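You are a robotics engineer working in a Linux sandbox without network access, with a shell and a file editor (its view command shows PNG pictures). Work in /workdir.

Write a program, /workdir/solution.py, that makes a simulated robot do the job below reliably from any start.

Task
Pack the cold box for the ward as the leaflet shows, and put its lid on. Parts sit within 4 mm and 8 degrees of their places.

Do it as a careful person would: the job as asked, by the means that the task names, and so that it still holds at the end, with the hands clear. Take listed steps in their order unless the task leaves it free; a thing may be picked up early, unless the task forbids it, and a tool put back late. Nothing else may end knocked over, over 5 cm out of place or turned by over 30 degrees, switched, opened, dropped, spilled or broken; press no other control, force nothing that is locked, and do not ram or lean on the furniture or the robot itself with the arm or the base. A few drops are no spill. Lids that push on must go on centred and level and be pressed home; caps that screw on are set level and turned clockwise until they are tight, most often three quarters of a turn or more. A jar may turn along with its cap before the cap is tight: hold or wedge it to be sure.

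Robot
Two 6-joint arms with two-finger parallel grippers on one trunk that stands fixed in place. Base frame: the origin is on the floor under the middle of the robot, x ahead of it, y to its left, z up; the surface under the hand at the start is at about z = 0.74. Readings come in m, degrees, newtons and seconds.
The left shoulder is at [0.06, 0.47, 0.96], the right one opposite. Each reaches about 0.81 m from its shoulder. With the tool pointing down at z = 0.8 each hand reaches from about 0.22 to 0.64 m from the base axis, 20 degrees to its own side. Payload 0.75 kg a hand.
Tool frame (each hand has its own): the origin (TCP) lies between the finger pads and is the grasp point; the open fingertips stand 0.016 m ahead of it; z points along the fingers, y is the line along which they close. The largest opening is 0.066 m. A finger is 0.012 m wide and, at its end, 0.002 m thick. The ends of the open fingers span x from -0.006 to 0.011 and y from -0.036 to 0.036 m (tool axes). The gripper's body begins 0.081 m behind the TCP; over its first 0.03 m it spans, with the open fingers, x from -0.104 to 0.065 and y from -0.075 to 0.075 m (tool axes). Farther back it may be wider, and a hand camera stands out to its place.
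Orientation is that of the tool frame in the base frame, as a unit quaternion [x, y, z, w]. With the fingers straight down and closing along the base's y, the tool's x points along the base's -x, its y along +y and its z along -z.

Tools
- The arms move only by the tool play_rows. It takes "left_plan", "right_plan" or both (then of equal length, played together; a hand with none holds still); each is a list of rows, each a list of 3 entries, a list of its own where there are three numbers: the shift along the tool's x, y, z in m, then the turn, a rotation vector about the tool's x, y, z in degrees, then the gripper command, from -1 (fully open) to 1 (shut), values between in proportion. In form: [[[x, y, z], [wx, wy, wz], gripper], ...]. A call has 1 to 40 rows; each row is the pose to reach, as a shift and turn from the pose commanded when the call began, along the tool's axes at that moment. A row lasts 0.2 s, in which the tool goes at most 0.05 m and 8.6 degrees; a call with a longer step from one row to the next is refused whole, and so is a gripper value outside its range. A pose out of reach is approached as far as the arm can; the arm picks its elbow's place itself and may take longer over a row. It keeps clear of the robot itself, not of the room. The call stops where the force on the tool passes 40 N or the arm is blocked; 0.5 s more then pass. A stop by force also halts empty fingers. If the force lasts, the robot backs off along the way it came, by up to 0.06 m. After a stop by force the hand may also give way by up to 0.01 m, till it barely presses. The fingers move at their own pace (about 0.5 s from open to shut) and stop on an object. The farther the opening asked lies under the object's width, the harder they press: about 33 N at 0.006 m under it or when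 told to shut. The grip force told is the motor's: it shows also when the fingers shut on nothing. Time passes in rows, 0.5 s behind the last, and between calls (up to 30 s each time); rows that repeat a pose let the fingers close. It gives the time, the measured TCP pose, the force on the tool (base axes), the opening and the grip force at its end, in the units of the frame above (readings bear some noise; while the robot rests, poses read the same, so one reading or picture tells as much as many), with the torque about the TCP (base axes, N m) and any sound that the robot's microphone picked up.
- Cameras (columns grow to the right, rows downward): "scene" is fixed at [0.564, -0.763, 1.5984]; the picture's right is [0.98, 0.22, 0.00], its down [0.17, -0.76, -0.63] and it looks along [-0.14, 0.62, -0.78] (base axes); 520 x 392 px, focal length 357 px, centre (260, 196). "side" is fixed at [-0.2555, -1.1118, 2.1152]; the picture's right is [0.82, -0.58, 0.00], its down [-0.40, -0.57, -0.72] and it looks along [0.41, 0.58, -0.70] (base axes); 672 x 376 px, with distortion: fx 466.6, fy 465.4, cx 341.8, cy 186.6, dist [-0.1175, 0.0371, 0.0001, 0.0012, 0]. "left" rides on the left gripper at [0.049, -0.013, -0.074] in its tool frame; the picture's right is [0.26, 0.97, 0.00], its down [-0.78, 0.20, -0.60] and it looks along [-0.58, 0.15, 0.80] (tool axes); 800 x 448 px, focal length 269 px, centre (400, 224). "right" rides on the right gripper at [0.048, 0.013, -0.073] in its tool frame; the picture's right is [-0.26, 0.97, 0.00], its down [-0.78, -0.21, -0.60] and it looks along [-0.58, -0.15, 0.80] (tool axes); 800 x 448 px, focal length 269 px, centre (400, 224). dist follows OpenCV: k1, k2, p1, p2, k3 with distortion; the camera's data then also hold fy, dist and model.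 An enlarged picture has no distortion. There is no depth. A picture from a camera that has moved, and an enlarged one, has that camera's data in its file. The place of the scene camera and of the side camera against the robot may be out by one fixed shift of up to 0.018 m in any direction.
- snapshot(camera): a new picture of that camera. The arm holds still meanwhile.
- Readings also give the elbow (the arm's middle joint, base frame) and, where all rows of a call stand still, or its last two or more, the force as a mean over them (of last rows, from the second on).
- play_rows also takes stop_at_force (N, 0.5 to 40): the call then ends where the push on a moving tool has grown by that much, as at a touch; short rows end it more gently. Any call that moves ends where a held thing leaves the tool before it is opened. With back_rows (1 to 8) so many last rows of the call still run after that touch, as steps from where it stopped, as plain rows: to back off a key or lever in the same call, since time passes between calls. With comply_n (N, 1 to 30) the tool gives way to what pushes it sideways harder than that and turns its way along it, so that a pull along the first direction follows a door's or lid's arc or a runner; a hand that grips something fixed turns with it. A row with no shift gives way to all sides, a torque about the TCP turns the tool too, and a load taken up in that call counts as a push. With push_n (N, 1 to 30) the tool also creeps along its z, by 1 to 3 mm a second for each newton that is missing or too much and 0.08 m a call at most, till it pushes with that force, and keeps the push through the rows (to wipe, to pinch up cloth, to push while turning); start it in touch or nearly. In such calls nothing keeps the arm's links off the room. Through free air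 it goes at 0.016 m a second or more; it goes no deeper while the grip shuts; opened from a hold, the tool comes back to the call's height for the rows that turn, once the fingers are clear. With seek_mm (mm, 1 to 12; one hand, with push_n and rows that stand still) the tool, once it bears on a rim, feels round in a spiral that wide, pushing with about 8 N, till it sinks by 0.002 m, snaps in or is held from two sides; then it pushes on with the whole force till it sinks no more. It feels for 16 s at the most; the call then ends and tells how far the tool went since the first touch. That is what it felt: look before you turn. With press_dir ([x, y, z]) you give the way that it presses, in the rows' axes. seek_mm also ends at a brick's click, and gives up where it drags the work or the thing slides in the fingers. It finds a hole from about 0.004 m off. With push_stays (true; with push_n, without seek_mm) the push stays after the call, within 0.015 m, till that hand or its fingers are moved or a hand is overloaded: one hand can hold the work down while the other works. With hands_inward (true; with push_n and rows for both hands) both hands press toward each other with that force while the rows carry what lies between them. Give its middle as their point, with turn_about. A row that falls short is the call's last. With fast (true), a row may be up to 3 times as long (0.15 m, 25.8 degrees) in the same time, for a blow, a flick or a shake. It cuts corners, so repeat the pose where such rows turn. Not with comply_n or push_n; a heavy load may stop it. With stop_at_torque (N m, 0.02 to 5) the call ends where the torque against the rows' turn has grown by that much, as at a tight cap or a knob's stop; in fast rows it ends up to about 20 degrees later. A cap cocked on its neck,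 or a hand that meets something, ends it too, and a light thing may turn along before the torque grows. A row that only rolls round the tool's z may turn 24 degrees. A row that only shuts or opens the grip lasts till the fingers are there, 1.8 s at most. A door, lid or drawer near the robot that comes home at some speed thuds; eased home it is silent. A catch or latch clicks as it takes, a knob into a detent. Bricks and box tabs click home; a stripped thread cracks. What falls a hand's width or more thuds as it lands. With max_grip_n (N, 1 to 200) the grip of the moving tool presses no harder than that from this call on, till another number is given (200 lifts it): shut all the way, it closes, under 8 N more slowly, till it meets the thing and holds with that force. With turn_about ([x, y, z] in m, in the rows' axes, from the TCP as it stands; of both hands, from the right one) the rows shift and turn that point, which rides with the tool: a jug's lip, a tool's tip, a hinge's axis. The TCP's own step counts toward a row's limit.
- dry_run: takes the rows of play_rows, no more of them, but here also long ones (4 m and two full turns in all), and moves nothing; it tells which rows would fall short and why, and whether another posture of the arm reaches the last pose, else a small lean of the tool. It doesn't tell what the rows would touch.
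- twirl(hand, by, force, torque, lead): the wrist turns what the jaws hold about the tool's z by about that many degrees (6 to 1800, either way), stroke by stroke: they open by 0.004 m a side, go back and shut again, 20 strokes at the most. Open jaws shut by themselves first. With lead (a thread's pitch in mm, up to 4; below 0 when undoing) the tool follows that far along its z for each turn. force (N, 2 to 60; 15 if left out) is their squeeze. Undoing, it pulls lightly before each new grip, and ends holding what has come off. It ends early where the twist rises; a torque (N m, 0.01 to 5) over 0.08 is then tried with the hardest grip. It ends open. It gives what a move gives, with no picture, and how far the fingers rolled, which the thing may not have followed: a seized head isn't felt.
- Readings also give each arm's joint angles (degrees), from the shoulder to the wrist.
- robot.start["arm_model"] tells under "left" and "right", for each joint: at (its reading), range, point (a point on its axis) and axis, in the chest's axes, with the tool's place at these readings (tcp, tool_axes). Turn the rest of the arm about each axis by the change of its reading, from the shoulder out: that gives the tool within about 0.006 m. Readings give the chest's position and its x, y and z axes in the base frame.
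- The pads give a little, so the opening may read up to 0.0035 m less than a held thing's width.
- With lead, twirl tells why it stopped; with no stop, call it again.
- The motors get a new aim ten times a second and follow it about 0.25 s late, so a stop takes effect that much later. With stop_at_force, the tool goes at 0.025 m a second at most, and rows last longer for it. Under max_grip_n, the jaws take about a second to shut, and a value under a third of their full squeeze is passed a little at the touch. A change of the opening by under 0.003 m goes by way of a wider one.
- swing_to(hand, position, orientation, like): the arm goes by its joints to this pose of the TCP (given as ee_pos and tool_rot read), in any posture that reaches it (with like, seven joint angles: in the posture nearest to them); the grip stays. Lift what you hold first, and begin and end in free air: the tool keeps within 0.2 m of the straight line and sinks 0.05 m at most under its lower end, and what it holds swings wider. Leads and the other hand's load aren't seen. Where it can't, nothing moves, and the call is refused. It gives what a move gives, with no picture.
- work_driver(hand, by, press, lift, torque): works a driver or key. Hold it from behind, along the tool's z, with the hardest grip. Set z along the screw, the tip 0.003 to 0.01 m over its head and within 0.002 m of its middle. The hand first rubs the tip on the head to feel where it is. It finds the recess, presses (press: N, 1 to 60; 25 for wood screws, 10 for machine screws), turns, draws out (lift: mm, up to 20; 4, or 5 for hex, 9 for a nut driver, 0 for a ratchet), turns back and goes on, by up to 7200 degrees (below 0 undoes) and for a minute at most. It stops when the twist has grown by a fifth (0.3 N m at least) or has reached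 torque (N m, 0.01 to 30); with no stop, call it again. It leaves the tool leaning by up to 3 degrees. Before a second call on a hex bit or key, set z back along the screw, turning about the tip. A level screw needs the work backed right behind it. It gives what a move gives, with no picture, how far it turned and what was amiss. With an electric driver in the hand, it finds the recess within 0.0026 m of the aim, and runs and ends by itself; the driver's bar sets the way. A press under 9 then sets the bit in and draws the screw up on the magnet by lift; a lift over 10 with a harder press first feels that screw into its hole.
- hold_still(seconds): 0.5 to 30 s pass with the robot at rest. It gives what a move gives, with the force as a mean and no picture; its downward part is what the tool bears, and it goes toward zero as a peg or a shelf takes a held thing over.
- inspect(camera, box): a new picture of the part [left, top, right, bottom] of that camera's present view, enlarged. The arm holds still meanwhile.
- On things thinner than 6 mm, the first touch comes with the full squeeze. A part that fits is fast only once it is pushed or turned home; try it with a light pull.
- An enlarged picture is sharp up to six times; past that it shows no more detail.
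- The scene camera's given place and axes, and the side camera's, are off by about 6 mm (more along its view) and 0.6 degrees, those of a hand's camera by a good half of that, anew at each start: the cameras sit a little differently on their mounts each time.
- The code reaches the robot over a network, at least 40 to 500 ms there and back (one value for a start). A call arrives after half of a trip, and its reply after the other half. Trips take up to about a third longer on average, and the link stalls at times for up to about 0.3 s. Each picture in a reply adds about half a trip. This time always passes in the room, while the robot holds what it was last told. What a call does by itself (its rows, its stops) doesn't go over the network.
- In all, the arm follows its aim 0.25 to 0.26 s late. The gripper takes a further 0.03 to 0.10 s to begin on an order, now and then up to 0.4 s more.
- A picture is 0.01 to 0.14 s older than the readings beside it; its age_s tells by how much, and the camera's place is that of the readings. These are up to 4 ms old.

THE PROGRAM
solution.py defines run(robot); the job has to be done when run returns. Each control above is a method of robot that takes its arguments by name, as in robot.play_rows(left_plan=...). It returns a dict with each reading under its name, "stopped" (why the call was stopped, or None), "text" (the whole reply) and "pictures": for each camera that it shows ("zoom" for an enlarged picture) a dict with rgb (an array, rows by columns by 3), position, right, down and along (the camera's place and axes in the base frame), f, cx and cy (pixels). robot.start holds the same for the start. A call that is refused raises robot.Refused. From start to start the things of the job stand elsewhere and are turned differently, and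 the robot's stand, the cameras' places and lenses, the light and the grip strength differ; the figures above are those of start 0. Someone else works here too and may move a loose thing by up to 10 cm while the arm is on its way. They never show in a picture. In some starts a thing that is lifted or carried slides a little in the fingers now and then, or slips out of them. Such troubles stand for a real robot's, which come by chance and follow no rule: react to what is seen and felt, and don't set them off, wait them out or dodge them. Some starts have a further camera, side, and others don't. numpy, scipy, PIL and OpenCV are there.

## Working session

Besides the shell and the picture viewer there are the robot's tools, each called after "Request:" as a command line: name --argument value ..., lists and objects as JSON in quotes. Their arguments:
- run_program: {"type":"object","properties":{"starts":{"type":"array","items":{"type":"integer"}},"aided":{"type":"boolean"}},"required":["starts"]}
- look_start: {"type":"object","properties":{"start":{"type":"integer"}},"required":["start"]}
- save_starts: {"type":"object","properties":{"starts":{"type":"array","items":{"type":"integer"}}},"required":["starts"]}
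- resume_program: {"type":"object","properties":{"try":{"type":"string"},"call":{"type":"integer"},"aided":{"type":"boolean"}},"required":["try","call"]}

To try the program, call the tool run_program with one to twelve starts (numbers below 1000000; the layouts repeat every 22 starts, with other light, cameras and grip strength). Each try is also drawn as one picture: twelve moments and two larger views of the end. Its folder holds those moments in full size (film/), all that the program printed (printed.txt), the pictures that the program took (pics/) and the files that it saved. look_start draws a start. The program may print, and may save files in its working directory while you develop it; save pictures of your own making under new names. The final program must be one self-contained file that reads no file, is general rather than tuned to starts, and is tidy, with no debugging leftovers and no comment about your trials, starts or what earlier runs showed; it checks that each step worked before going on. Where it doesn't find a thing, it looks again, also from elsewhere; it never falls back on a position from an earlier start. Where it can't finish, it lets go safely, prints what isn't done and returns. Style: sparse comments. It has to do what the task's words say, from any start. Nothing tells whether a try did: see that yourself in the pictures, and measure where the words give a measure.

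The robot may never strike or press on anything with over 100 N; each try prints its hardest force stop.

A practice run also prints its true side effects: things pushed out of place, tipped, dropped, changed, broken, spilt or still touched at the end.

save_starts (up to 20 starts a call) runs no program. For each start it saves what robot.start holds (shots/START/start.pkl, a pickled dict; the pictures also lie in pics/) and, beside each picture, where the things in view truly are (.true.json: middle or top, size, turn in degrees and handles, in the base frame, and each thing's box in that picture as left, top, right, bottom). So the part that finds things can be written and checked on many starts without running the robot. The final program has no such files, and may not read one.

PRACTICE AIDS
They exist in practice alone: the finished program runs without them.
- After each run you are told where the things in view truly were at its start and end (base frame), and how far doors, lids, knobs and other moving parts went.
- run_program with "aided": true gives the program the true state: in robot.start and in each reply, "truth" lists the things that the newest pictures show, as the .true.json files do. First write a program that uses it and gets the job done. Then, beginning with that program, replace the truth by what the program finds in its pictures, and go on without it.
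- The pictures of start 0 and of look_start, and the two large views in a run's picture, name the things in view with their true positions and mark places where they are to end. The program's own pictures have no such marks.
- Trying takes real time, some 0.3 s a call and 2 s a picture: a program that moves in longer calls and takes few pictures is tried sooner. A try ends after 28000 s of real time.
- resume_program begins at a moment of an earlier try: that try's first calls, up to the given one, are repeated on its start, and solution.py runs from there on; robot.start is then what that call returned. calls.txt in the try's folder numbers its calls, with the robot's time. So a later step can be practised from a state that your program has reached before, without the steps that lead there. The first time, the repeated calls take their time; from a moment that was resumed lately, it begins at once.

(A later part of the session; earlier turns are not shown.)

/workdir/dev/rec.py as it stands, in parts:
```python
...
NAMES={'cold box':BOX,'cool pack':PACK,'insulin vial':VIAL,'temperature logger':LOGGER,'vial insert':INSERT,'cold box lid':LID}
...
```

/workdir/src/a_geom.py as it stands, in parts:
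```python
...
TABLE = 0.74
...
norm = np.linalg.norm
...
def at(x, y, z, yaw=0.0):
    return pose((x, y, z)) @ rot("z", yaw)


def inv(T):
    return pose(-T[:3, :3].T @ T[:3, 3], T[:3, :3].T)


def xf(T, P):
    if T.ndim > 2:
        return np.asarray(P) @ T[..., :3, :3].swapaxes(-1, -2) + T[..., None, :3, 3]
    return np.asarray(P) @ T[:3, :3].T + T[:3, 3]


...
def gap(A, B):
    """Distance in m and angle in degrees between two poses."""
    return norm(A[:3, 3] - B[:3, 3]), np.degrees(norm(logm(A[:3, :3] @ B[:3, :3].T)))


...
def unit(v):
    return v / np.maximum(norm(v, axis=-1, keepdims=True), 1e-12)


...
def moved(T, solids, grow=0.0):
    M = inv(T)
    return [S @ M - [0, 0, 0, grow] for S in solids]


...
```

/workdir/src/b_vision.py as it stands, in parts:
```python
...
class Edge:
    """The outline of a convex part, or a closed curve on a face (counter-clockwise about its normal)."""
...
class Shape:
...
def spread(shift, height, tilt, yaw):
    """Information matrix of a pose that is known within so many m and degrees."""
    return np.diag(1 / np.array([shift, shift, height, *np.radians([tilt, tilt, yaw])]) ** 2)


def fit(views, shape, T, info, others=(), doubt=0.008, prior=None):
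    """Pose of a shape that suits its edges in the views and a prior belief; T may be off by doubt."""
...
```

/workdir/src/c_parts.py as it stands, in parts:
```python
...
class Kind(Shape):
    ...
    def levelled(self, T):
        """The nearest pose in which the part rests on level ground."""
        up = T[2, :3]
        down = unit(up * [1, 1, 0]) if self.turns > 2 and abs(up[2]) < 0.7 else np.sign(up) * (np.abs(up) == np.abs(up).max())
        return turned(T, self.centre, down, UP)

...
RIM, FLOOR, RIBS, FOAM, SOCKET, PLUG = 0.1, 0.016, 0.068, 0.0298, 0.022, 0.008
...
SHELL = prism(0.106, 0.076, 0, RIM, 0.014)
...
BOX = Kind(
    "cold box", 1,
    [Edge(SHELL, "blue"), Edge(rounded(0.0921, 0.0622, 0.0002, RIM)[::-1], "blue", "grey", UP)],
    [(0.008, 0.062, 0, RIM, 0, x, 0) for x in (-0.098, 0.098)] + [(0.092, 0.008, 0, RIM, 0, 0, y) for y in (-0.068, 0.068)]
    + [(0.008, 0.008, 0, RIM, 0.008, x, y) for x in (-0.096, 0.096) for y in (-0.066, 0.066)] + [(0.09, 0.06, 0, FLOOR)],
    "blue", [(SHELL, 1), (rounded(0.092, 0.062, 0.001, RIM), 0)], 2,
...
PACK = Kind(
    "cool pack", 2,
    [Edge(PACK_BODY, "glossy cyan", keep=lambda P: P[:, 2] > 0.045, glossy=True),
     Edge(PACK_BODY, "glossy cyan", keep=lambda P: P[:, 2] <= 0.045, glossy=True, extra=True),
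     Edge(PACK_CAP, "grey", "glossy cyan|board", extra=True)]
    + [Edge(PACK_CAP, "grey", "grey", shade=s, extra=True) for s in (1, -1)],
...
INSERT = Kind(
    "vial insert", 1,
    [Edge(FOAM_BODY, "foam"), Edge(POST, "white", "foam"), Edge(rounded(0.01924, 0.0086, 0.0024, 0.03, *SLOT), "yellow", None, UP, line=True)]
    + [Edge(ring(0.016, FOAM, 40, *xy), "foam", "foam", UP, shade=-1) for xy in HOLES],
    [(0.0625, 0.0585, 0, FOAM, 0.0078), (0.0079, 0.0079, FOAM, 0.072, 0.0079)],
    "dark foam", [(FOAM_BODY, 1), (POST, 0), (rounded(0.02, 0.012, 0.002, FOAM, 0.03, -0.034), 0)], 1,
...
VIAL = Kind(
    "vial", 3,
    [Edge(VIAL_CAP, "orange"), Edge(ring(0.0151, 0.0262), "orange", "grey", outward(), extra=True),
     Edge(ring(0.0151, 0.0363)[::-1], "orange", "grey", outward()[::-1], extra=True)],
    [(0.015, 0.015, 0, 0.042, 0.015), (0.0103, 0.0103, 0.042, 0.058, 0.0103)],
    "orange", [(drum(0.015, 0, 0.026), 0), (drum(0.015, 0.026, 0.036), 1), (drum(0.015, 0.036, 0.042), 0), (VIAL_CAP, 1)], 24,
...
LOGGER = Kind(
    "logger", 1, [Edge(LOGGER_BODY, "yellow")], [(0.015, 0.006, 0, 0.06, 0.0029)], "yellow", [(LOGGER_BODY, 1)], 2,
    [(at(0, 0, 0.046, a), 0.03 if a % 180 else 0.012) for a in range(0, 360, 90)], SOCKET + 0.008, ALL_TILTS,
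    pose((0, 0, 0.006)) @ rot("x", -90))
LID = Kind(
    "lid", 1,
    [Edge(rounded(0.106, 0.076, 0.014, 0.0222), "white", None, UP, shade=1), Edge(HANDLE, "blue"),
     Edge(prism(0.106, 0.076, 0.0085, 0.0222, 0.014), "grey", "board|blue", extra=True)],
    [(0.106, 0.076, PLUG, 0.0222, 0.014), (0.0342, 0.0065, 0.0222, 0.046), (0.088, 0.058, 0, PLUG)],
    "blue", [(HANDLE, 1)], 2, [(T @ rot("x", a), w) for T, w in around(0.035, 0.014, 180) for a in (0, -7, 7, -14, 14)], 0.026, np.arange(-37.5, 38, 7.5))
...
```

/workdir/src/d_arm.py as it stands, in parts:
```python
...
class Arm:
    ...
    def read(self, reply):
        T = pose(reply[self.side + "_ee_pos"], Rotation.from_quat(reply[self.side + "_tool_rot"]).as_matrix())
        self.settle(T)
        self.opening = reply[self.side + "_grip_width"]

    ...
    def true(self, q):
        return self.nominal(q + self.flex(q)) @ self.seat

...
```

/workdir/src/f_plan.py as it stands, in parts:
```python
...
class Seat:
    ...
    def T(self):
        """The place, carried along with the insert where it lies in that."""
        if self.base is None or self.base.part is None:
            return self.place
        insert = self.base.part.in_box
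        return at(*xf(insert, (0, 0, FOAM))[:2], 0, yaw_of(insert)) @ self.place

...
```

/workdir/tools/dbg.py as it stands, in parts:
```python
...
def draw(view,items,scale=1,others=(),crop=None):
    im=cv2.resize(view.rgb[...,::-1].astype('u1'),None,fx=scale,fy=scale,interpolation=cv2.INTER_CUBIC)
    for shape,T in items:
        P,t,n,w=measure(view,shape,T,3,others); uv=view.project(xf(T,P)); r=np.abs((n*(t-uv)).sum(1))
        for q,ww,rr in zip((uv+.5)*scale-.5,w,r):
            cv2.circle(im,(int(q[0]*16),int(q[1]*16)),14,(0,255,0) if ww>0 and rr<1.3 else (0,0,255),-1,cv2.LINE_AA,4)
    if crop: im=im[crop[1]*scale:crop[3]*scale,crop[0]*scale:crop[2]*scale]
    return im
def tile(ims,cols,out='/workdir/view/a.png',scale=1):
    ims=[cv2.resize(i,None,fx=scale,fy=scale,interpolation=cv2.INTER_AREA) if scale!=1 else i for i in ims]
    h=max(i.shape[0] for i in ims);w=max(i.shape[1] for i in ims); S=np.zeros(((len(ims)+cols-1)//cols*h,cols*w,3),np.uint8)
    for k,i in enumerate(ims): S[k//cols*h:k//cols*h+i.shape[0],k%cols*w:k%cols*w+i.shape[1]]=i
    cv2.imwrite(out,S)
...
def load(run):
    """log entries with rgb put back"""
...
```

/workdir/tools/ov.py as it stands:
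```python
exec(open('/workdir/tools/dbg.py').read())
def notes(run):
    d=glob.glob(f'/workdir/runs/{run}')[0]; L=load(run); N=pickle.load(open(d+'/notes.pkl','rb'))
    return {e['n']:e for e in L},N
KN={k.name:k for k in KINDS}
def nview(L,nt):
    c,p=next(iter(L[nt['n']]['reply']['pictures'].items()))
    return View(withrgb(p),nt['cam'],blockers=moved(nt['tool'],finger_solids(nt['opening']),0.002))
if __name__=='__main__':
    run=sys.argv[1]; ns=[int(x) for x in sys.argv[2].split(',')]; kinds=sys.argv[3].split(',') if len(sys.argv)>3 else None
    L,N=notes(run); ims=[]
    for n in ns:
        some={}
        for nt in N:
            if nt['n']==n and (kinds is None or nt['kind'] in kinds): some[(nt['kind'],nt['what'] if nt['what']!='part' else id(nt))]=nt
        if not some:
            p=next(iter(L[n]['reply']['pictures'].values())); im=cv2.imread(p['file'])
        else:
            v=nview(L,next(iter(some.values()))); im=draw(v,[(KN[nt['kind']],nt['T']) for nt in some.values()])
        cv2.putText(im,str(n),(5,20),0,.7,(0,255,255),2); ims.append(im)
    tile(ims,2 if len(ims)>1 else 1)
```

```bash
cd /workdir && cat tools/dbg.py; cat tools/t36.py; cat tools/t38.py; ls runs/016_start7 | head; tail -30 runs/016_start7/printed.txt
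```

```text
import sys,glob,pickle,json,os
sys.path.insert(0,'/workdir/tools')
exec(''.join(open(f).read() for f in sorted(glob.glob('/workdir/src/*.py'))))
np.set_printoptions(precision=4,suppress=True,linewidth=170)
def draw(view,items,scale=1,others=(),crop=None):
    im=cv2.resize(view.rgb[...,::-1].astype('u1'),None,fx=scale,fy=scale,interpolation=cv2.INTER_CUBIC)
    for shape,T in items:
        P,t,n,w=measure(view,shape,T,3,others); uv=view.project(xf(T,P)); r=np.abs((n*(t-uv)).sum(1))
        for q,ww,rr in zip((uv+.5)*scale-.5,w,r):
            cv2.circle(im,(int(q[0]*16),int(q[1]*16)),14,(0,255,0) if ww>0 and rr<1.3 else (0,0,255),-1,cv2.LINE_AA,4)
    if crop: im=im[crop[1]*scale:crop[3]*scale,crop[0]*scale:crop[2]*scale]
    return im
def tile(ims,cols,out='/workdir/view/a.png',scale=1):
    ims=[cv2.resize(i,None,fx=scale,fy=scale,interpolation=cv2.INTER_AREA) if scale!=1 else i for i in ims]
    h=max(i.shape[0] for i in ims);w=max(i.shape[1] for i in ims); S=np.zeros(((len(ims)+cols-1)//cols*h,cols*w,3),np.uint8)
    for k,i in enumerate(ims): S[k//cols*h:k//cols*h+i.shape[0],k%cols*w:k%cols*w+i.shape[1]]=i
    cv2.imwrite(out,S)
def logpics(run): return [e for e in pickle.load(open(glob.glob(f'/workdir/runs/{run}*/log.pkl')[0],'rb')) if e['kind']=='pic']
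def vrect(view,T,ra,rb,res,grid=.005,ax=(0,1)):
    from rect import rect
    p={'rgb':view.rgb.astype('u1'),'f':view.f,'cx':view.c[0]+.5,'cy':view.c[1]+.5,'position':view.eye,'right':view.T[:3,0],'down':view.T[:3,1],'along':view.T[:3,2]}
    return rect(p,T[:3,3],T[:3,ax[0]],T[:3,ax[1]],ra,rb,res,grid)
def tcp(s,h): return pose(s[h+'_ee_pos'],Rotation.from_quat(s[h+'_tool_rot']).as_matrix())
def shapefit(make,x0,data,sig,rounds=(5,3,3,3),info=None):
    """alternate pose fits and shape updates; data: list of [view,T]"""
    x=np.array(x0,float); info=spread(.02,.02,5,5) if info is None else info
    for reach in rounds:
        sh=make(x); Js=[];rs=[]
        for i,(v,T) in enumerate(data):
            F=fit([v],sh,T,info,reaches=(reach,)); T=F.T; data[i][1]=T
            solids=moved(T,sh.solids,-.0006); rows=[]
            pert=[make(x+1e-5*np.eye(len(x))[k]) for k in range(len(x))]
            for ie,e in enumerate(sh.edges):
                P,uv,n=e.samples(v,T,3); ok=v.sees(xf(T,P),solids)
                if not ok.any(): continue
                P,uv,n=P[ok],uv[ok],n[ok]; r,sc=find_steps(v,e,uv,n,reach)
                W=xf(T,P); G=np.hstack([n*v.f,-(n*(uv-v.c)).sum(1,keepdims=True)])@v.T[:3,:3].T/v.depth(W)[:,None]
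                J=np.hstack([G,np.cross(W-xf(T,sh.centre),G)])
                if e.normal is None: order=cv2.convexHull(v.project(xf(T,e.points)).astype('f4'),returnPoints=False).ravel()
                else: order=np.arange(len(e.points))
                A=e.points[order];Bb=e.points[np.roll(order,-1)];d=Bb-A
                t=np.clip(((P[:,None]-A)*d).sum(2)/np.maximum((d*d).sum(1),1e-14),0,1); k=norm(A+t[...,None]*d-P[:,None],axis=2).argmin(1); t=t[np.arange(len(P)),k][:,None]
                S=[]
                for p in pert:
                    dp=(p.edges[ie].points-e.points)/1e-5; dP=dp[order[k]]*(1-t)+dp[np.roll(order,-1)[k]]*t
                    S.append((G*(dP@T[:3,:3].T)).sum(1))
                w=(sc>.2)/(1+(r/(.3*reach))**2)
                rows.append(np.hstack([J,np.array(S).T,r[:,None]])*w[:,None])
            M=np.vstack(rows); Jp=M[:,:6]; M=M[:,6:]
            M=M-Jp@np.linalg.solve(Jp.T@Jp+info,Jp.T@M); Js.append(M)
        M=np.vstack(Js); H=M[:,:-1].T@M[:,:-1]+np.diag(1/np.array(sig)**2)
        x=x+np.linalg.solve(H,M[:,:-1].T@M[:,-1]+(np.array(x0)-x)/np.array(sig)**2)
        print(np.round(x*1e3,2),'rms %.2f'%np.sqrt((M[:,-1]**2).mean()))
    print('sd',np.round(np.sqrt(np.diag(np.linalg.inv(H)))*1e3,2))
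    return x
DEBUG=False
NAMES={'cold box':BOX,'cool pack':PACK,'insulin vial':VIAL,'temperature logger':LOGGER,'vial insert':INSERT,'cold box lid':LID}
def load(run):
    """log entries with rgb put back"""
    d=glob.glob(f'/workdir/runs/{run}')[0]; L=pickle.load(open(d+'/log.pkl','rb'))
    files=sorted(f for f in glob.glob(d+'/pics/*.png') if not os.path.basename(f).startswith('000_')); k=0
    for e in L:
        for c,p in e['reply']['pictures'].items():
            if e['call']=='start': f=d+f'/pics/000_{c}.png'
            else: f=files[k]; k+=1; assert f.endswith(c+'.png'),(f,c)
            p['file']=f
    return L
def withrgb(p): return dict(p,rgb=cv2.imread(p['file'])[...,::-1].copy())
class Replay:
    def __init__(s,L):
        s.L=L; s.start=dict(L[0]['reply'],pictures={c:withrgb(p) for c,p in L[0]['reply']['pictures'].items()})
    def snapshot(s,camera): return {'pictures':{camera:withrgb(s.next['reply']['pictures'][camera])}}
def truths(L):
    seen={}
    for e in L:
        for t in e['reply'].get('truth',[]): seen[(t['name'],tuple(np.round(t['centre'],2)))]=t
    return list(seen.values())
def surveyed(s):
    L=load(f'011_start{s}'); r=Replay(L); arms={h:Arm(r,h) for h in('left','right')}; views=[]
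    for h in arms:
        r.next=L[0]; views.append(arms[h].picture())
    for e in L:
        if e['call']=='snapshot': r.next=e; views.append(arms[e['args']['camera']].picture())
    for a in arms.values(): a.find_fingers([v for v in views if v.arm is a])
    for v in views: v.arm.place(v)
    S=Scene(list(arms.values())); S.find_box(views)
    return L,views,S
def crop(v,c,half,im=None,size=200):
    uv=v.project(c); r=half*v.f/v.depth(c); k=size/2/r
    M=np.array([[k,0,size/2-k*uv[0]],[0,k,size/2-k*uv[1]]])
    return cv2.warpAffine(v.rgb[...,::-1].astype('u1') if im is None else im,M,(size,size),flags=cv2.INTER_CUBIC)
exec(open('/workdir/tools/ov.py').read().split("if __name__")[0])
import re
run=sys.argv[1]
L={e['n']:e for e in pickle.load(open('runs/'+run+'/log.pkl','rb'))}; N=pickle.load(open('runs/'+run+'/notes.pkl','rb'))
for n in range(int(sys.argv[2]),int(sys.argv[3])):
    e=L[n]; r=e['reply']
    if e['call']=='play_rows':
        h='left' if 'left_plan' in e['args'] else 'right'
        print(n,h,len(e['args'][h+'_plan']),np.array(e['args'][h+'_plan'][-1][0])*1e3,r[h+'_ee_pos'],r[h+'_contact_force'],r[h+'_wrist_torque'],r[h+'_grip_width'],r[h+'_joint angles'])
    elif r.get('truth'):
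        print(n,'   ',[(t['name'][:9],t['centre'],t['yaw']) for t in r['truth'] if t['name'] in('cold box','vial insert')])
        ld=[x for x in N if x['n']==n and x['what']=='load']; bx=[x for x in N if x['n']==n and x['kind']=='cold box']
        if ld and bx:
            G=inv(bx[-1]['T'])@ld[0]['tool']; print('       tool in box',G[:3,3]*1e3,'x',G[:3,0],'y',G[:3,1])
exec(open('/workdir/tools/ov.py').read().split("if __name__")[0])
import re
for run in sorted(glob.glob('runs/016*')+glob.glob('runs/015*')):
    L={e['n']:e for e in pickle.load(open(run+'/log.pkl','rb'))}; N=pickle.load(open(run+'/notes.pkl','rb')); mv=''
    for line in open(run+'/debug.txt'):
        if 'MOVE' in line: mv=re.search(r'a\d+ p-?\d+',line).group(0)
        m=re.match(r' *(\d+) +home \[(\S+) (\S+) (\S+) mm',line)
        if not m: continue
        n=int(m.group(1)); ld=[x for x in N if x['n']<n and x['what']=='load'][-1]; bx=[x for x in N if x['n']<=n-1 and x['kind']=='cold box' and x['count']>30]
        if ld['kind']!='cool pack': continue
        h='left' if 'left_plan' in L[n]['args'] else 'right'
        r=L[n]['reply']; T1=tcp(r,h); T0=tcp(L[ld['n']-1]['reply'],h); tool=ld['tool']@inv(T0)@T1; B=bx[-1]['T']
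        R=T1[:3,:3]; F=R.T@(np.array(r[h+'_contact_force'])); tau=R.T@np.array(r[h+'_wrist_torque'])
        W=xf(inv(B)@tool,hand_points(ld['opening'])); hold=inv(ld['tool'])@ld['T']
        if r[h+'_contact_force'][2]>9 and float(m.group(4))>6 or int(mv.split('p')[1])>15 and 12<float(m.group(4))<24:
            edge=xf(inv(tool)@B,(.09*np.sign(W[0,0]),(inv(B)@tool)[1,3],.1))
            print(run[5:],n,mv,'h',m.group(4),'x',m.group(2),'cap in tool',(xf(hold,(0,0,.066))*1e3).round(1),'rim edge',(edge*1e3).round(1),'model %.1f'%(1e3*distance(W,BOX.slabs).min()),'F',F.round(0),'tau',tau.round(2))
calls.txt
debug.txt
film
film.png
log.pkl
notes.pkl
pics
printed.txt
solution.py
    elif not self.seat(arm):
             ~~~~~~~~~^^^^^
  File "solution.py", line 1841, in seat
    if sight is not None and way.lower(sight):
                             ~~~~~~~~~^^^^^^^
  File "solution.py", line 1595, in lower
    if all(self.enter(sight, *gate) for gate in self.seat.gates):
       ~~~^^^^^^^^^^^^^^^^^^^^^^^^^^^^^^^^^^^^^^^^^^^^^^^^^^^^^^
  File "solution.py", line 1595, in <genexpr>
    if all(self.enter(sight, *gate) for gate in self.seat.gates):
           ~~~~~~~~~~^^^^^^^^^^^^^^
  File "solution.py", line 1564, in enter
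    if not self.align(sight, height, aside, allowed):
           ~~~~~~~~~~^^^^^^^^^^^^^^^^^^^^^^^^^^^^^^^
  File "solution.py", line 1554, in align
    seen = sight()
  File "solution.py", line 1863, in <lambda>
    sight = lambda: self.look(arm).load_seen
                    ~~~~~~~~~^^^^^
  File "solution.py", line 1626, in look
    view = arm.picture()
  File "solution.py", line 891, in picture
    pic = self.robot.snapshot(camera=self.side)["pictures"][self.side]
          ~~~~~~~~~~~~~~~~~~~^^^^^^^^^^^^^^^^^^
  File "solution.py", line 2029, in call
    if self.n > LIMIT: raise RuntimeError('call budget')
                       ^^^^^^^^^^^^^^^^^^^^^^^^^^^^^^^^^
RuntimeError: call budget

calls 521 t 758 cpu 71
```

```bash
cd /workdir && python3 tools/ov.py 016_start7 177,180,182,184,186,188 "cold box,vial insert,vial"
```

```text
(no output)
```

View /workdir/view/a.png

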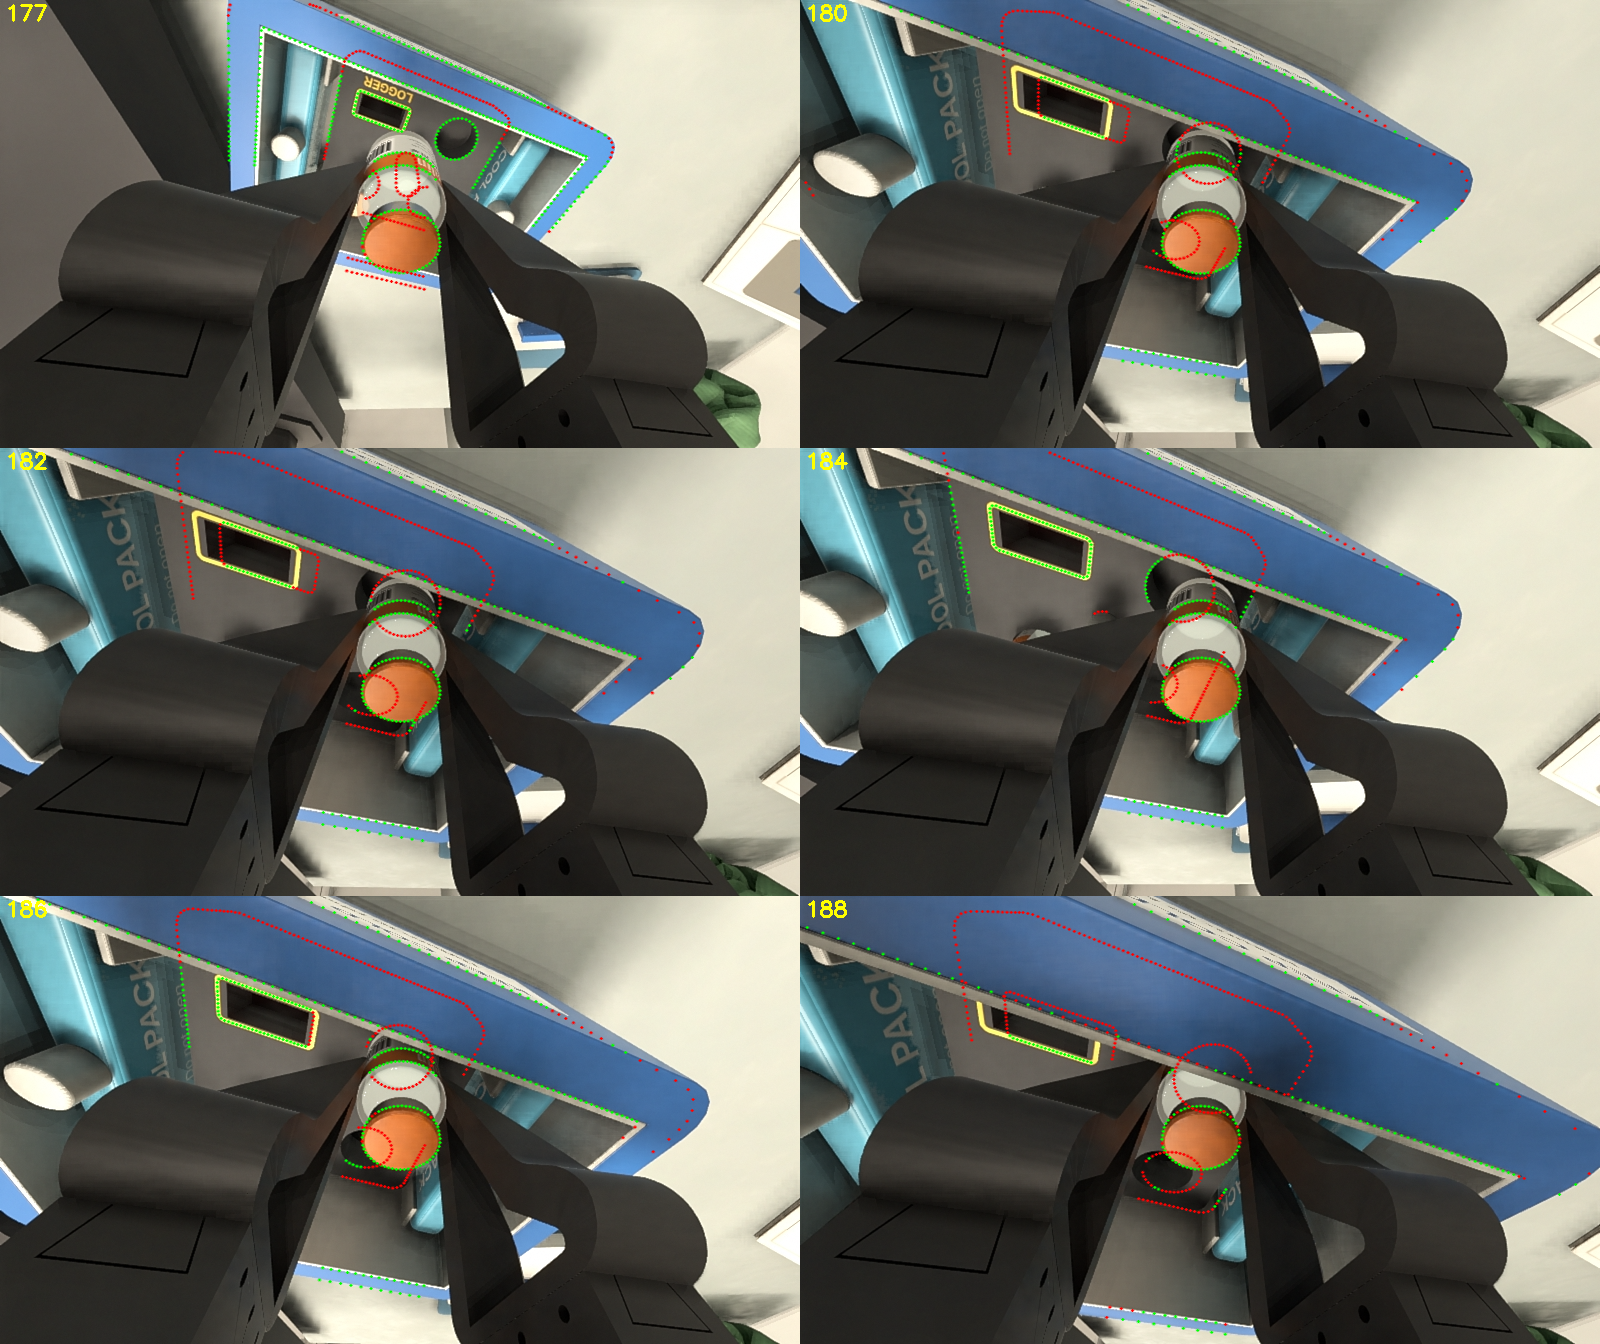

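```bash
cd /workdir && cat > tools/t40.py <<'EOF'
exec(open('/workdir/tools/ov.py').read().split("if __name__")[0])
import copy
L,N=notes('016_start7')
def carried(shape,T):
    out=[]
    for e in shape.edges:
        e=copy.copy(e); e.points=xf(T,e.points); e.normal=None if e.normal is None else e.normal@T[:3,:3].T; e.extra=True; out.append(e)
    return out
BOTH=Shape(BOX.edges+carried(INSERT,at(0,0,FLOOR)),BOX.solids+moved(at(0,0,FLOOR),INSERT.solids),BOX.centre)
prev=None; ims=[]
for n in (167,177,180,182,184,186,188,198):
    bx=[x for x in N if x['n']==n and x['what']=='box'][-1]; ld=[x for x in N if x['n']==n and x['what']=='load']
    v=nview(L,bx); loads=moved(ld[0]['T'],VIAL.solids,0.004) if ld else []
    if prev is None: prev=bx['T']
    old=BOX.levelled(prev); old[2,3]=TABLE
    packs=[S for s in(-1,1) for S in moved(prev@at(s*.078,0,FLOOR),PACK.solids)]
    for name,sh in(('box',BOX),('both',BOTH)):
        for sp,doubt in((spread(.002,.002,.7,.7),.004),(spread(.002,.002,.7,.7),.007),(spread(.012,.006,1.5,2.4),.012)):
            F=fit([v],sh,prev,sp,loads+packs,doubt)
            C=np.linalg.inv(F.info+spread(1,1,90,90))
            print(n,name,doubt,F.count,'%.2f'%F.share,((inv(prev)@F.T)[:3,3]*1e3).round(1),'vial',(xf(inv(F.T)@ld[0]['T'],(0,0,.029))*1e3).round(1) if ld else '', 'sd',(np.sqrt(np.diag(C))[:3]*1e3).round(1))
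    prev=F.T
    if n>170 and n<190: ims.append(draw(v,[(BOTH,prev)],others=loads+packs))
tile(ims,2)
EOF
python3 tools/t40.py
```

```text
167 box 0.004 238 0.99 [0. 0. 0.] vial  sd [0.2 0.2 0.1]
167 box 0.007 238 0.99 [0. 0. 0.] vial  sd [0.2 0.2 0.1]
167 box 0.012 238 0.99 [0. 0. 0.] vial  sd [0.2 0.2 0.1]
167 both 0.004 282 0.78 [0.1 0.1 0.2] vial  sd [0.1 0.1 0.1]
167 both 0.007 282 0.78 [0.1 0.1 0.2] vial  sd [0.1 0.1 0.1]
167 both 0.012 288 0.80 [0.1 0.1 0.3] vial  sd [0.1 0.1 0.2]
177 box 0.004 185 0.79 [-1.8  0.3 -1.1] vial [ 17.8 -37.5 163.5] sd [0.3 0.2 0.4]
177 box 0.007 185 0.79 [-1.8  0.3 -1.1] vial [ 17.8 -37.5 163.5] sd [0.3 0.2 0.4]
177 box 0.012 212 0.88 [-2.1  4.3  0.1] vial [ 17.4 -35.3 163.9] sd [0.3 0.1 0.5]
177 both 0.004 199 0.63 [-1.8  0.1 -1.2] vial [ 17.8 -37.6 163.6] sd [0.3 0.1 0.4]
177 both 0.007 199 0.63 [-1.8  0.1 -1.2] vial [ 17.8 -37.6 163.6] sd [0.3 0.1 0.4]
177 both 0.012 226 0.78 [-2.5  4.3  0.1] vial [ 16.9 -35.3 163.9] sd [0.3 0.1 0.4]
180 box 0.004 102 0.73 [-1.   2.1  0.7] vial [-33.  -33.7  83.9] sd [2.2 1.7 3.1]
180 box 0.007 102 0.73 [-1.   2.1  0.7] vial [-33.  -33.7  83.9] sd [2.2 1.7 3.1]
180 box 0.012 132 0.86 [-7.6  2.3 -4.6] vial [-25.9 -34.8  89. ] sd [0.7 0.3 0.5]
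180 both 0.004 121 0.66 [-1.1  0.5  0. ] vial [-32.9 -33.4  84.1] sd [0.5 0.5 0.7]
180 both 0.007 152 0.70 [-0.7 -2.9 -1.3] vial [-32.8 -32.7  84.6] sd [0.2 0.1 0.2]
180 both 0.012 160 0.68 [-1.2 -4.2 -0.8] vial [-32.8 -32.2  83.6] sd [0.2 0.1 0.2]
182 box 0.004 101 0.81 [-0.4  0.2  0.1] vial [-34.8 -30.   75.1] sd [5.1 2.4 0.8]
182 box 0.007 106 0.87 [ 2.7 -0.   0.2] vial [-37.9 -29.8  75. ] sd [0.5 0.5 0.8]
182 box 0.012 121 0.88 [-4.   4.7 -2.4] vial [-31.  -32.1  78.7] sd [0.6 0.3 0.5]
182 both 0.004 180 0.80 [ 0.8 -1.3  0.5] vial [-36.1 -29.3  74.4] sd [0.2 0.1 0.2]
182 both 0.007 185 0.81 [ 0.  -2.2  1. ] vial [-36.  -28.7  73.4] sd [0.2 0.1 0.2]
182 both 0.012 186 0.82 [-0.  -2.3  1. ] vial [-36.1 -28.7  73.3] sd [0.2 0.1 0.2]
184 box 0.004 84 0.70 [0.3 0.1 0.1] vial [-40.8 -29.3  80.3] sd [921.3 388.6  10. ]
184 box 0.007 106 0.88 [ 2.6  2.3 -1. ] vial [-42.9 -30.3  82.1] sd [0.5 0.5 0.8]
184 box 0.012 105 0.87 [ 3.   2.2 -0.8] vial [-42.9 -30.3  82. ] sd [0.4 0.5 0.8]
184 both 0.004 187 0.81 [ 0.   0.  -0.1] vial [-40.9 -29.3  80.3] sd [0.2 0.1 0.2]
184 both 0.007 187 0.81 [ 0.   0.  -0.1] vial [-40.9 -29.3  80.3] sd [0.2 0.1 0.2]
184 both 0.012 187 0.81 [ 0.1  0.  -0.1] vial [-40.9 -29.3  80.3] sd [0.2 0.1 0.2]
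186 box 0.004 94 0.70 [ 0.3 -0.1  0.3] vial [-28.6 -32.1  72.8] sd [920.9 388.8   8.1]
186 box 0.007 118 0.86 [ 2.8  2.2 -0.9] vial [-30.8 -33.3  74.6] sd [0.5 0.5 0.7]
186 box 0.012 116 0.85 [ 3.2  2.1 -0.7] vial [-31.  -33.3  74.5] sd [0.5 0.5 0.7]
186 both 0.004 180 0.81 [ 0.2  0.4 -0.2] vial [-28.8 -32.4  73.3] sd [0.3 0.1 0.3]
186 both 0.007 180 0.81 [ 0.2  0.4 -0.2] vial [-28.8 -32.4  73.3] sd [0.3 0.1 0.3]
186 both 0.012 182 0.81 [ 0.2  0.5 -0.3] vial [-28.8 -32.4  73.4] sd [0.3 0.1 0.3]
188 box 0.004 70 0.69 [ 0.6  1.9 -0.8] vial [-28.5 -29.9  54.8] sd [9.8 4.7 1. ]
188 box 0.007 71 0.70 [ 0.5  1.9 -0.8] vial [-28.4 -29.9  54.7] sd [8.3 4.  0.9]
188 box 0.012 72 0.77 [ 4.4  1.4 -0.4] vial [-32.1 -29.6  54.4] sd [0.9 0.6 0.8]
188 both 0.004 142 0.86 [ 1.6  2.  -0.5] vial [-29.4 -29.9  54.6] sd [0.3 0.1 0.2]
188 both 0.007 144 0.87 [ 1.6  2.  -0.5] vial [-29.3 -29.9  54.6] sd [0.3 0.1 0.2]
188 both 0.012 141 0.85 [ 1.6  2.  -0.5] vial [-29.3 -29.9  54.6] sd [0.3 0.1 0.2]
198 box 0.004 168 0.94 [-0.9  1.3 -0.1] vial  sd [0.2 0.1 0.1]
198 box 0.007 168 0.94 [-0.9  1.3 -0.1] vial  sd [0.2 0.1 0.1]
198 box 0.012 169 0.94 [-0.9  1.4 -0.1] vial  sd [0.2 0.1 0.1]
198 both 0.004 264 0.80 [0.6 1.7 0.3] vial  sd [0.2 0.1 0.2]
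198 both 0.007 266 0.82 [ 0.1  2.1 -0.8] vial  sd [0.2 0.1 0.2]
198 both 0.012 260 0.79 [ 0.2  2.3 -0.9] vial  sd [0.2 0.1 0.2]
```

View /workdir/view/a.png

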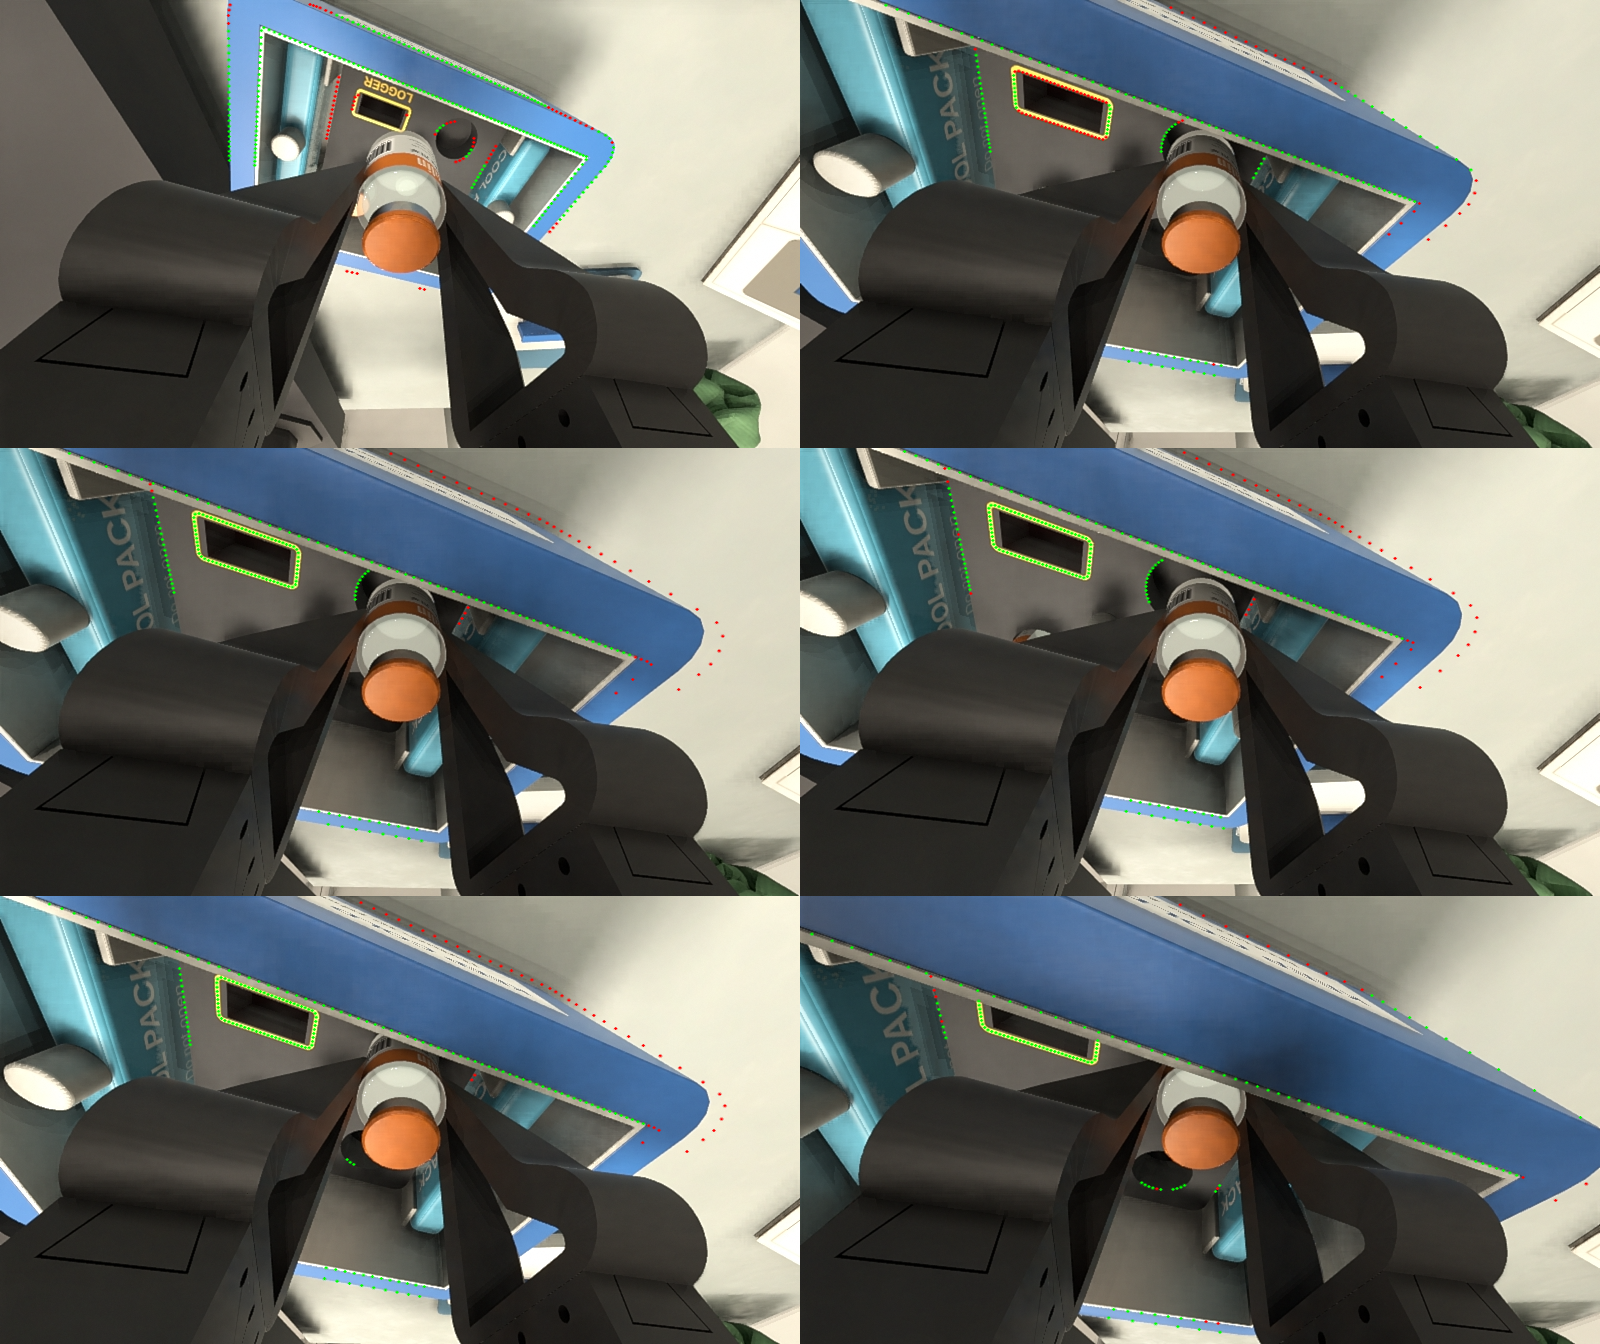

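```bash
cd /workdir && python3 - <<'EOF'
import pickle,glob
for d in sorted(glob.glob('runs/016*')):
    L=pickle.load(open(d+'/log.pkl','rb'))
    p=L[0]['reply']['pictures']
    print(d,[(c,p[c]['f'],p[c]['cx'],p[c]['cy'],p[c].get('dist'),p[c].get('fy')) for c in('left','right')],[t['size'] for t in L[0]['reply']['truth'] if t['name']=='cold box'])
L=pickle.load(open('runs/016_start7/log.pkl','rb'))
for e in L:
    if e['n'] in(167,177,180,184,198): print(e['n'],[t for t in e['reply'].get('truth',[]) if t['name'] in('cold box','vial insert')])
EOF
```

```text
runs/016_start1 [('left', 268.8, 400.0, 224.0, None, None), ('right', 268.8, 400.0, 224.0, None, None)] [[0.212, 0.152, 0.1]]
runs/016_start10 [('left', 268.8, 400.0, 224.0, None, None), ('right', 268.8, 400.0, 224.0, None, None)] [[0.212, 0.152, 0.1]]
runs/016_start11 [('left', 268.8, 400.0, 224.0, None, None), ('right', 268.8, 400.0, 224.0, None, None)] [[0.212, 0.152, 0.1]]
runs/016_start12 [('left', 268.8, 400.0, 224.0, None, None), ('right', 268.8, 400.0, 224.0, None, None)] [[0.212, 0.152, 0.1]]
runs/016_start16 [('left', 268.8, 400.0, 224.0, None, None), ('right', 268.8, 400.0, 224.0, None, None)] [[0.212, 0.152, 0.1]]
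runs/016_start2 [('left', 268.8, 400.0, 224.0, None, None), ('right', 268.8, 400.0, 224.0, None, None)] [[0.212, 0.152, 0.1]]
runs/016_start3 [('left', 268.8, 400.0, 224.0, None, None), ('right', 268.8, 400.0, 224.0, None, None)] [[0.212, 0.152, 0.1]]
runs/016_start4 [('left', 268.8, 400.0, 224.0, None, None), ('right', 268.8, 400.0, 224.0, None, None)] [[0.212, 0.152, 0.1]]
runs/016_start6 [('left', 268.8, 400.0, 224.0, None, None), ('right', 268.8, 400.0, 224.0, None, None)] [[0.212, 0.152, 0.1]]
runs/016_start7 [('left', 268.8, 400.0, 224.0, None, None), ('right', 268.8, 400.0, 224.0, None, None)] [[0.212, 0.152, 0.1]]
runs/016_start8 [('left', 268.8, 400.0, 224.0, None, None), ('right', 268.8, 400.0, 224.0, None, None)] [[0.212, 0.152, 0.1]]
runs/016_start9 [('left', 268.8, 400.0, 224.0, None, None), ('right', 268.8, 400.0, 224.0, None, None)] [[0.212, 0.152, 0.1]]
167 [{'name': 'cold box', 'centre': [0.331, -0.006, 0.79], 'size': [0.212, 0.152, 0.1], 'yaw': 157.0, 'tilt': 0, 'foot_top_z': [0.74, 0.84]}, {'name': 'vial insert', 'centre': [0.333, -0.006, 0.792], 'size': [0.125, 0.117, 0.072], 'yaw': 157.0, 'tilt': 0, 'foot_top_z': [0.756, 0.828]}]
177 [{'name': 'cold box', 'centre': [0.331, -0.006, 0.79], 'size': [0.212, 0.152, 0.1], 'yaw': 157.0, 'tilt': 0, 'foot_top_z': [0.74, 0.84]}, {'name': 'vial insert', 'centre': [0.333, -0.006, 0.792], 'size': [0.125, 0.117, 0.072], 'yaw': 157.0, 'tilt': 0, 'foot_top_z': [0.756, 0.828]}]
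180 [{'name': 'cold box', 'centre': [0.331, -0.006, 0.79], 'size': [0.212, 0.152, 0.1], 'yaw': 157.0, 'tilt': 0, 'foot_top_z': [0.74, 0.84]}, {'name': 'vial insert', 'centre': [0.333, -0.006, 0.792], 'size': [0.125, 0.117, 0.072], 'yaw': 157.0, 'tilt': 0, 'foot_top_z': [0.756, 0.828]}]
184 [{'name': 'cold box', 'centre': [0.331, -0.006, 0.79], 'size': [0.212, 0.152, 0.1], 'yaw': 157.0, 'tilt': 0, 'foot_top_z': [0.74, 0.84]}, {'name': 'vial insert', 'centre': [0.333, -0.006, 0.792], 'size': [0.125, 0.117, 0.072], 'yaw': 157.0, 'tilt': 0, 'foot_top_z': [0.756, 0.828]}]
198 [{'name': 'cold box', 'centre': [0.332, -0.007, 0.79], 'size': [0.212, 0.152, 0.1], 'yaw': 157.0, 'tilt': 0, 'foot_top_z': [0.74, 0.84]}, {'name': 'vial insert', 'centre': [0.331, -0.008, 0.792], 'size': [0.125, 0.117, 0.072], 'yaw': 157.0, 'tilt': 0, 'foot_top_z': [0.756, 0.828]}]
```

```bash
cd /workdir && grep -n "keep" src/*.py | cut -c1-170; cat > tools/t41.py <<'EOF'
exec(open('/workdir/tools/ov.py').read().split("if __name__")[0])
import copy
def carried(shape,T):
    out=[]
    for k,e in enumerate(shape.edges):
        e=copy.copy(e); e.points=xf(T,e.points); e.normal=None if e.normal is None else e.normal@T[:3,:3].T; e.extra=not e.line; out.append(e)
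    return out
class G(Edge):
    def samples(s,view,T,sp):
        P,uv,n=Edge.samples(s,view,T,sp); d=unit(xf(inv(T),view.eye)-P)
        ok=~((P[:,2]<.002)&(P[:,1]<-.07)&(np.abs(d[:,1])<.3))
        return P[ok],uv[ok],n[ok]
B2=Shape([G(SHELL,'blue'),BOX.edges[1]],BOX.solids,BOX.centre)
res={}
for run in sorted(glob.glob('runs/016*')):
    L,N=notes(run[5:]); prev=None; ins=None
    for i,bx in enumerate(N):
        n=bx['n']
        if bx['what']=='part' and bx['kind']=='vial insert' and prev is not None and norm((inv(prev)@bx['T'])[:2,3])<.004 and bx['share']>.6 and bx['count']>50: ins=inv(prev)@bx['T']
        if bx['what']!='box' or bx['count']<30 or bx['share']<.6: continue
        ld=[x for x in N if x['n']==n and x['what']=='load']
        tr=L[n]['reply'].get('truth',[]); b=[t for t in tr if t['name']=='cold box']
        old,prev=prev,bx['T']
        if not ld or not b or old is None or gap(old,prev)[0]>.02 or ld[0]['share']<.6: continue
        kind=KN[ld[0]['kind']]; c=xf(ld[0]['T'],(0,0,kind.height/2))
        if norm(c-xf(prev,(0,0,.1)))>.13 or kind is LID: continue
        ts=[t for t in tr if NAMES.get(t['name']) is kind]
        if not ts: continue
        t=min(ts,key=lambda t:norm(t['centre']-c)); B=at(*b[0]['centre'][:2],TABLE,b[0]['yaw']); true=xf(inv(B),t['centre'])
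        v=nview(L,bx); loads=moved(ld[0]['T'],kind.solids,0.004)
        lev=BOX.levelled(old); lev[2,3]=TABLE; out={}
        out['run']=xf(inv(prev),c)-true
        shapes={'box':BOX,'graze':B2}
        if kind in(VIAL,LOGGER):
            I=at(0,0,FLOOR) if ins is None else ins
            loads+=[S for s in(-1,1) for S in moved(prev@at(s*.078,0,FLOOR),PACK.solids)]
            shapes['both']=Shape(B2.edges+carried(INSERT,I),BOX.solids+moved(I,INSERT.solids),BOX.centre)
        else: shapes['both']=B2
        for k,sh in shapes.items():
            F=fit([v],sh,lev,spread(.012,.006,1.5,2.4),loads,.012); out[k]=xf(inv(F.T),c)-true
        if np.abs(true[:2]).max()>.2: continue
        for k in out: res.setdefault(k,[]).append(out[k]*1e3)
        if max(norm(x[:2]) for x in out.values())>.0032: print(run[5:],n,kind.name,{k:(x*1e3).round(1).tolist() for k,x in out.items()})
for k,x in res.items(): x=np.array(x); print(k,len(x),'rms',np.sqrt((x**2).mean(0)).round(2),'n>3',(norm(x[:,:2],axis=1)>3).sum())
EOF
python3 tools/t41.py
```

```text
src/a_geom.py:93:    return v / np.maximum(norm(v, axis=-1, keepdims=True), 1e-12)
src/b_vision.py:114:    def __init__(self, points, inner, outer=None, normal=None, line=False, shade=0, extra=False, keep=None, glossy=False):
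src/b_vision.py:117:        self.line, self.shade, self.extra, self.keep, self.glossy = line, shade, extra, keep, glossy
src/b_vision.py:140:        if self.keep:
src/b_vision.py:141:            ok &= self.keep(P)
src/b_vision.py:237:                dz = -(n * (uv - view.c)).sum(1, keepdims=True)
src/c_parts.py:37:    edges = [Edge(P, "black", keep=lambda P: P[:, 2] > -0.012) for P in both_fingers(np.array(
src/c_parts.py:108:    [Edge(PACK_BODY, "glossy cyan", keep=lambda P: P[:, 2] > 0.045, glossy=True),
src/c_parts.py:109:     Edge(PACK_BODY, "glossy cyan", keep=lambda P: P[:, 2] <= 0.045, glossy=True, extra=True),
src/d_arm.py:61:    """How far the hand keeps from the front and top of the robot's own base plate."""
src/f_plan.py:257:        """How far the hand and its load keep from everything at these postures."""
016_start1 206 logger {'run': [0.6, 0.7, -1.2], 'box': [-3.8, -1.9, 3.6], 'graze': [0.7, 0.8, -1.2], 'both': [0.4, 0.7, -1.0]}
016_start1 208 logger {'run': [-4.2, -2.5, 2.9], 'box': [-4.2, -2.5, 2.9], 'graze': [-1.9, -1.2, 1.2], 'both': [0.6, 0.3, -0.7]}
016_start10 148 vial {'run': [-0.3, -1.9, -1.4], 'box': [-0.3, -1.9, -1.4], 'graze': [-0.3, -1.9, -1.4], 'both': [-0.1, -3.4, -0.4]}
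016_start11 109 vial insert {'run': [-3.2, 1.0, 0.7], 'box': [-3.4, 1.0, 0.7], 'graze': [-3.4, 1.0, 0.7], 'both': [-3.4, 1.0, 0.7]}
016_start6 43 cool pack {'run': [5.7, -1.0, 2.1], 'box': [5.7, -1.0, 2.1], 'graze': [5.7, -1.0, 2.1], 'both': [5.7, -1.0, 2.1]}
016_start7 180 vial {'run': [8.0, -2.0, 5.2], 'box': [8.0, -2.0, 5.1], 'graze': [-1.1, 0.7, -0.6], 'both': [-0.4, -0.1, -0.5]}
016_start7 182 vial {'run': [6.6, -2.2, 3.8], 'box': [6.3, -2.1, 3.7], 'graze': [-0.9, 0.2, -0.2], 'both': [5.3, -2.1, 3.3]}
016_start7 184 vial {'run': [5.3, -1.0, 2.5], 'box': [4.6, -1.0, 2.5], 'graze': [-0.6, 0.7, -1.0], 'both': [-0.0, -0.2, -1.1]}
016_start7 186 vial {'run': [5.3, -2.1, 4.8], 'box': [9.7, -2.1, 4.9], 'graze': [-1.0, 1.2, -0.5], 'both': [-0.1, -1.4, 3.4]}
016_start7 188 vial {'run': [12.4, -3.1, 4.6], 'box': [12.4, -3.1, 4.6], 'graze': [7.3, -0.9, 2.0], 'both': [-0.7, -2.9, 3.3]}
016_start7 316 vial {'run': [-2.2, -1.3, -1.2], 'box': [-2.4, -1.3, -1.3], 'graze': [-2.4, -1.3, -1.3], 'both': [-3.0, -1.3, -1.0]}
016_start7 430 vial {'run': [-1.5, -0.2, -0.2], 'box': [3.5, 1.5, 2.9], 'graze': [3.5, 1.5, 2.9], 'both': [-2.4, -0.5, -0.7]}
run 449 rms [1.44 0.72 1.15] n>3 8
box 449 rms [1.54 0.74 1.21] n>3 10
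graze 449 rms [1.25 0.66 1.11] n>3 4
both 449 rms [1.34 0.68 1.09] n>3 9
```

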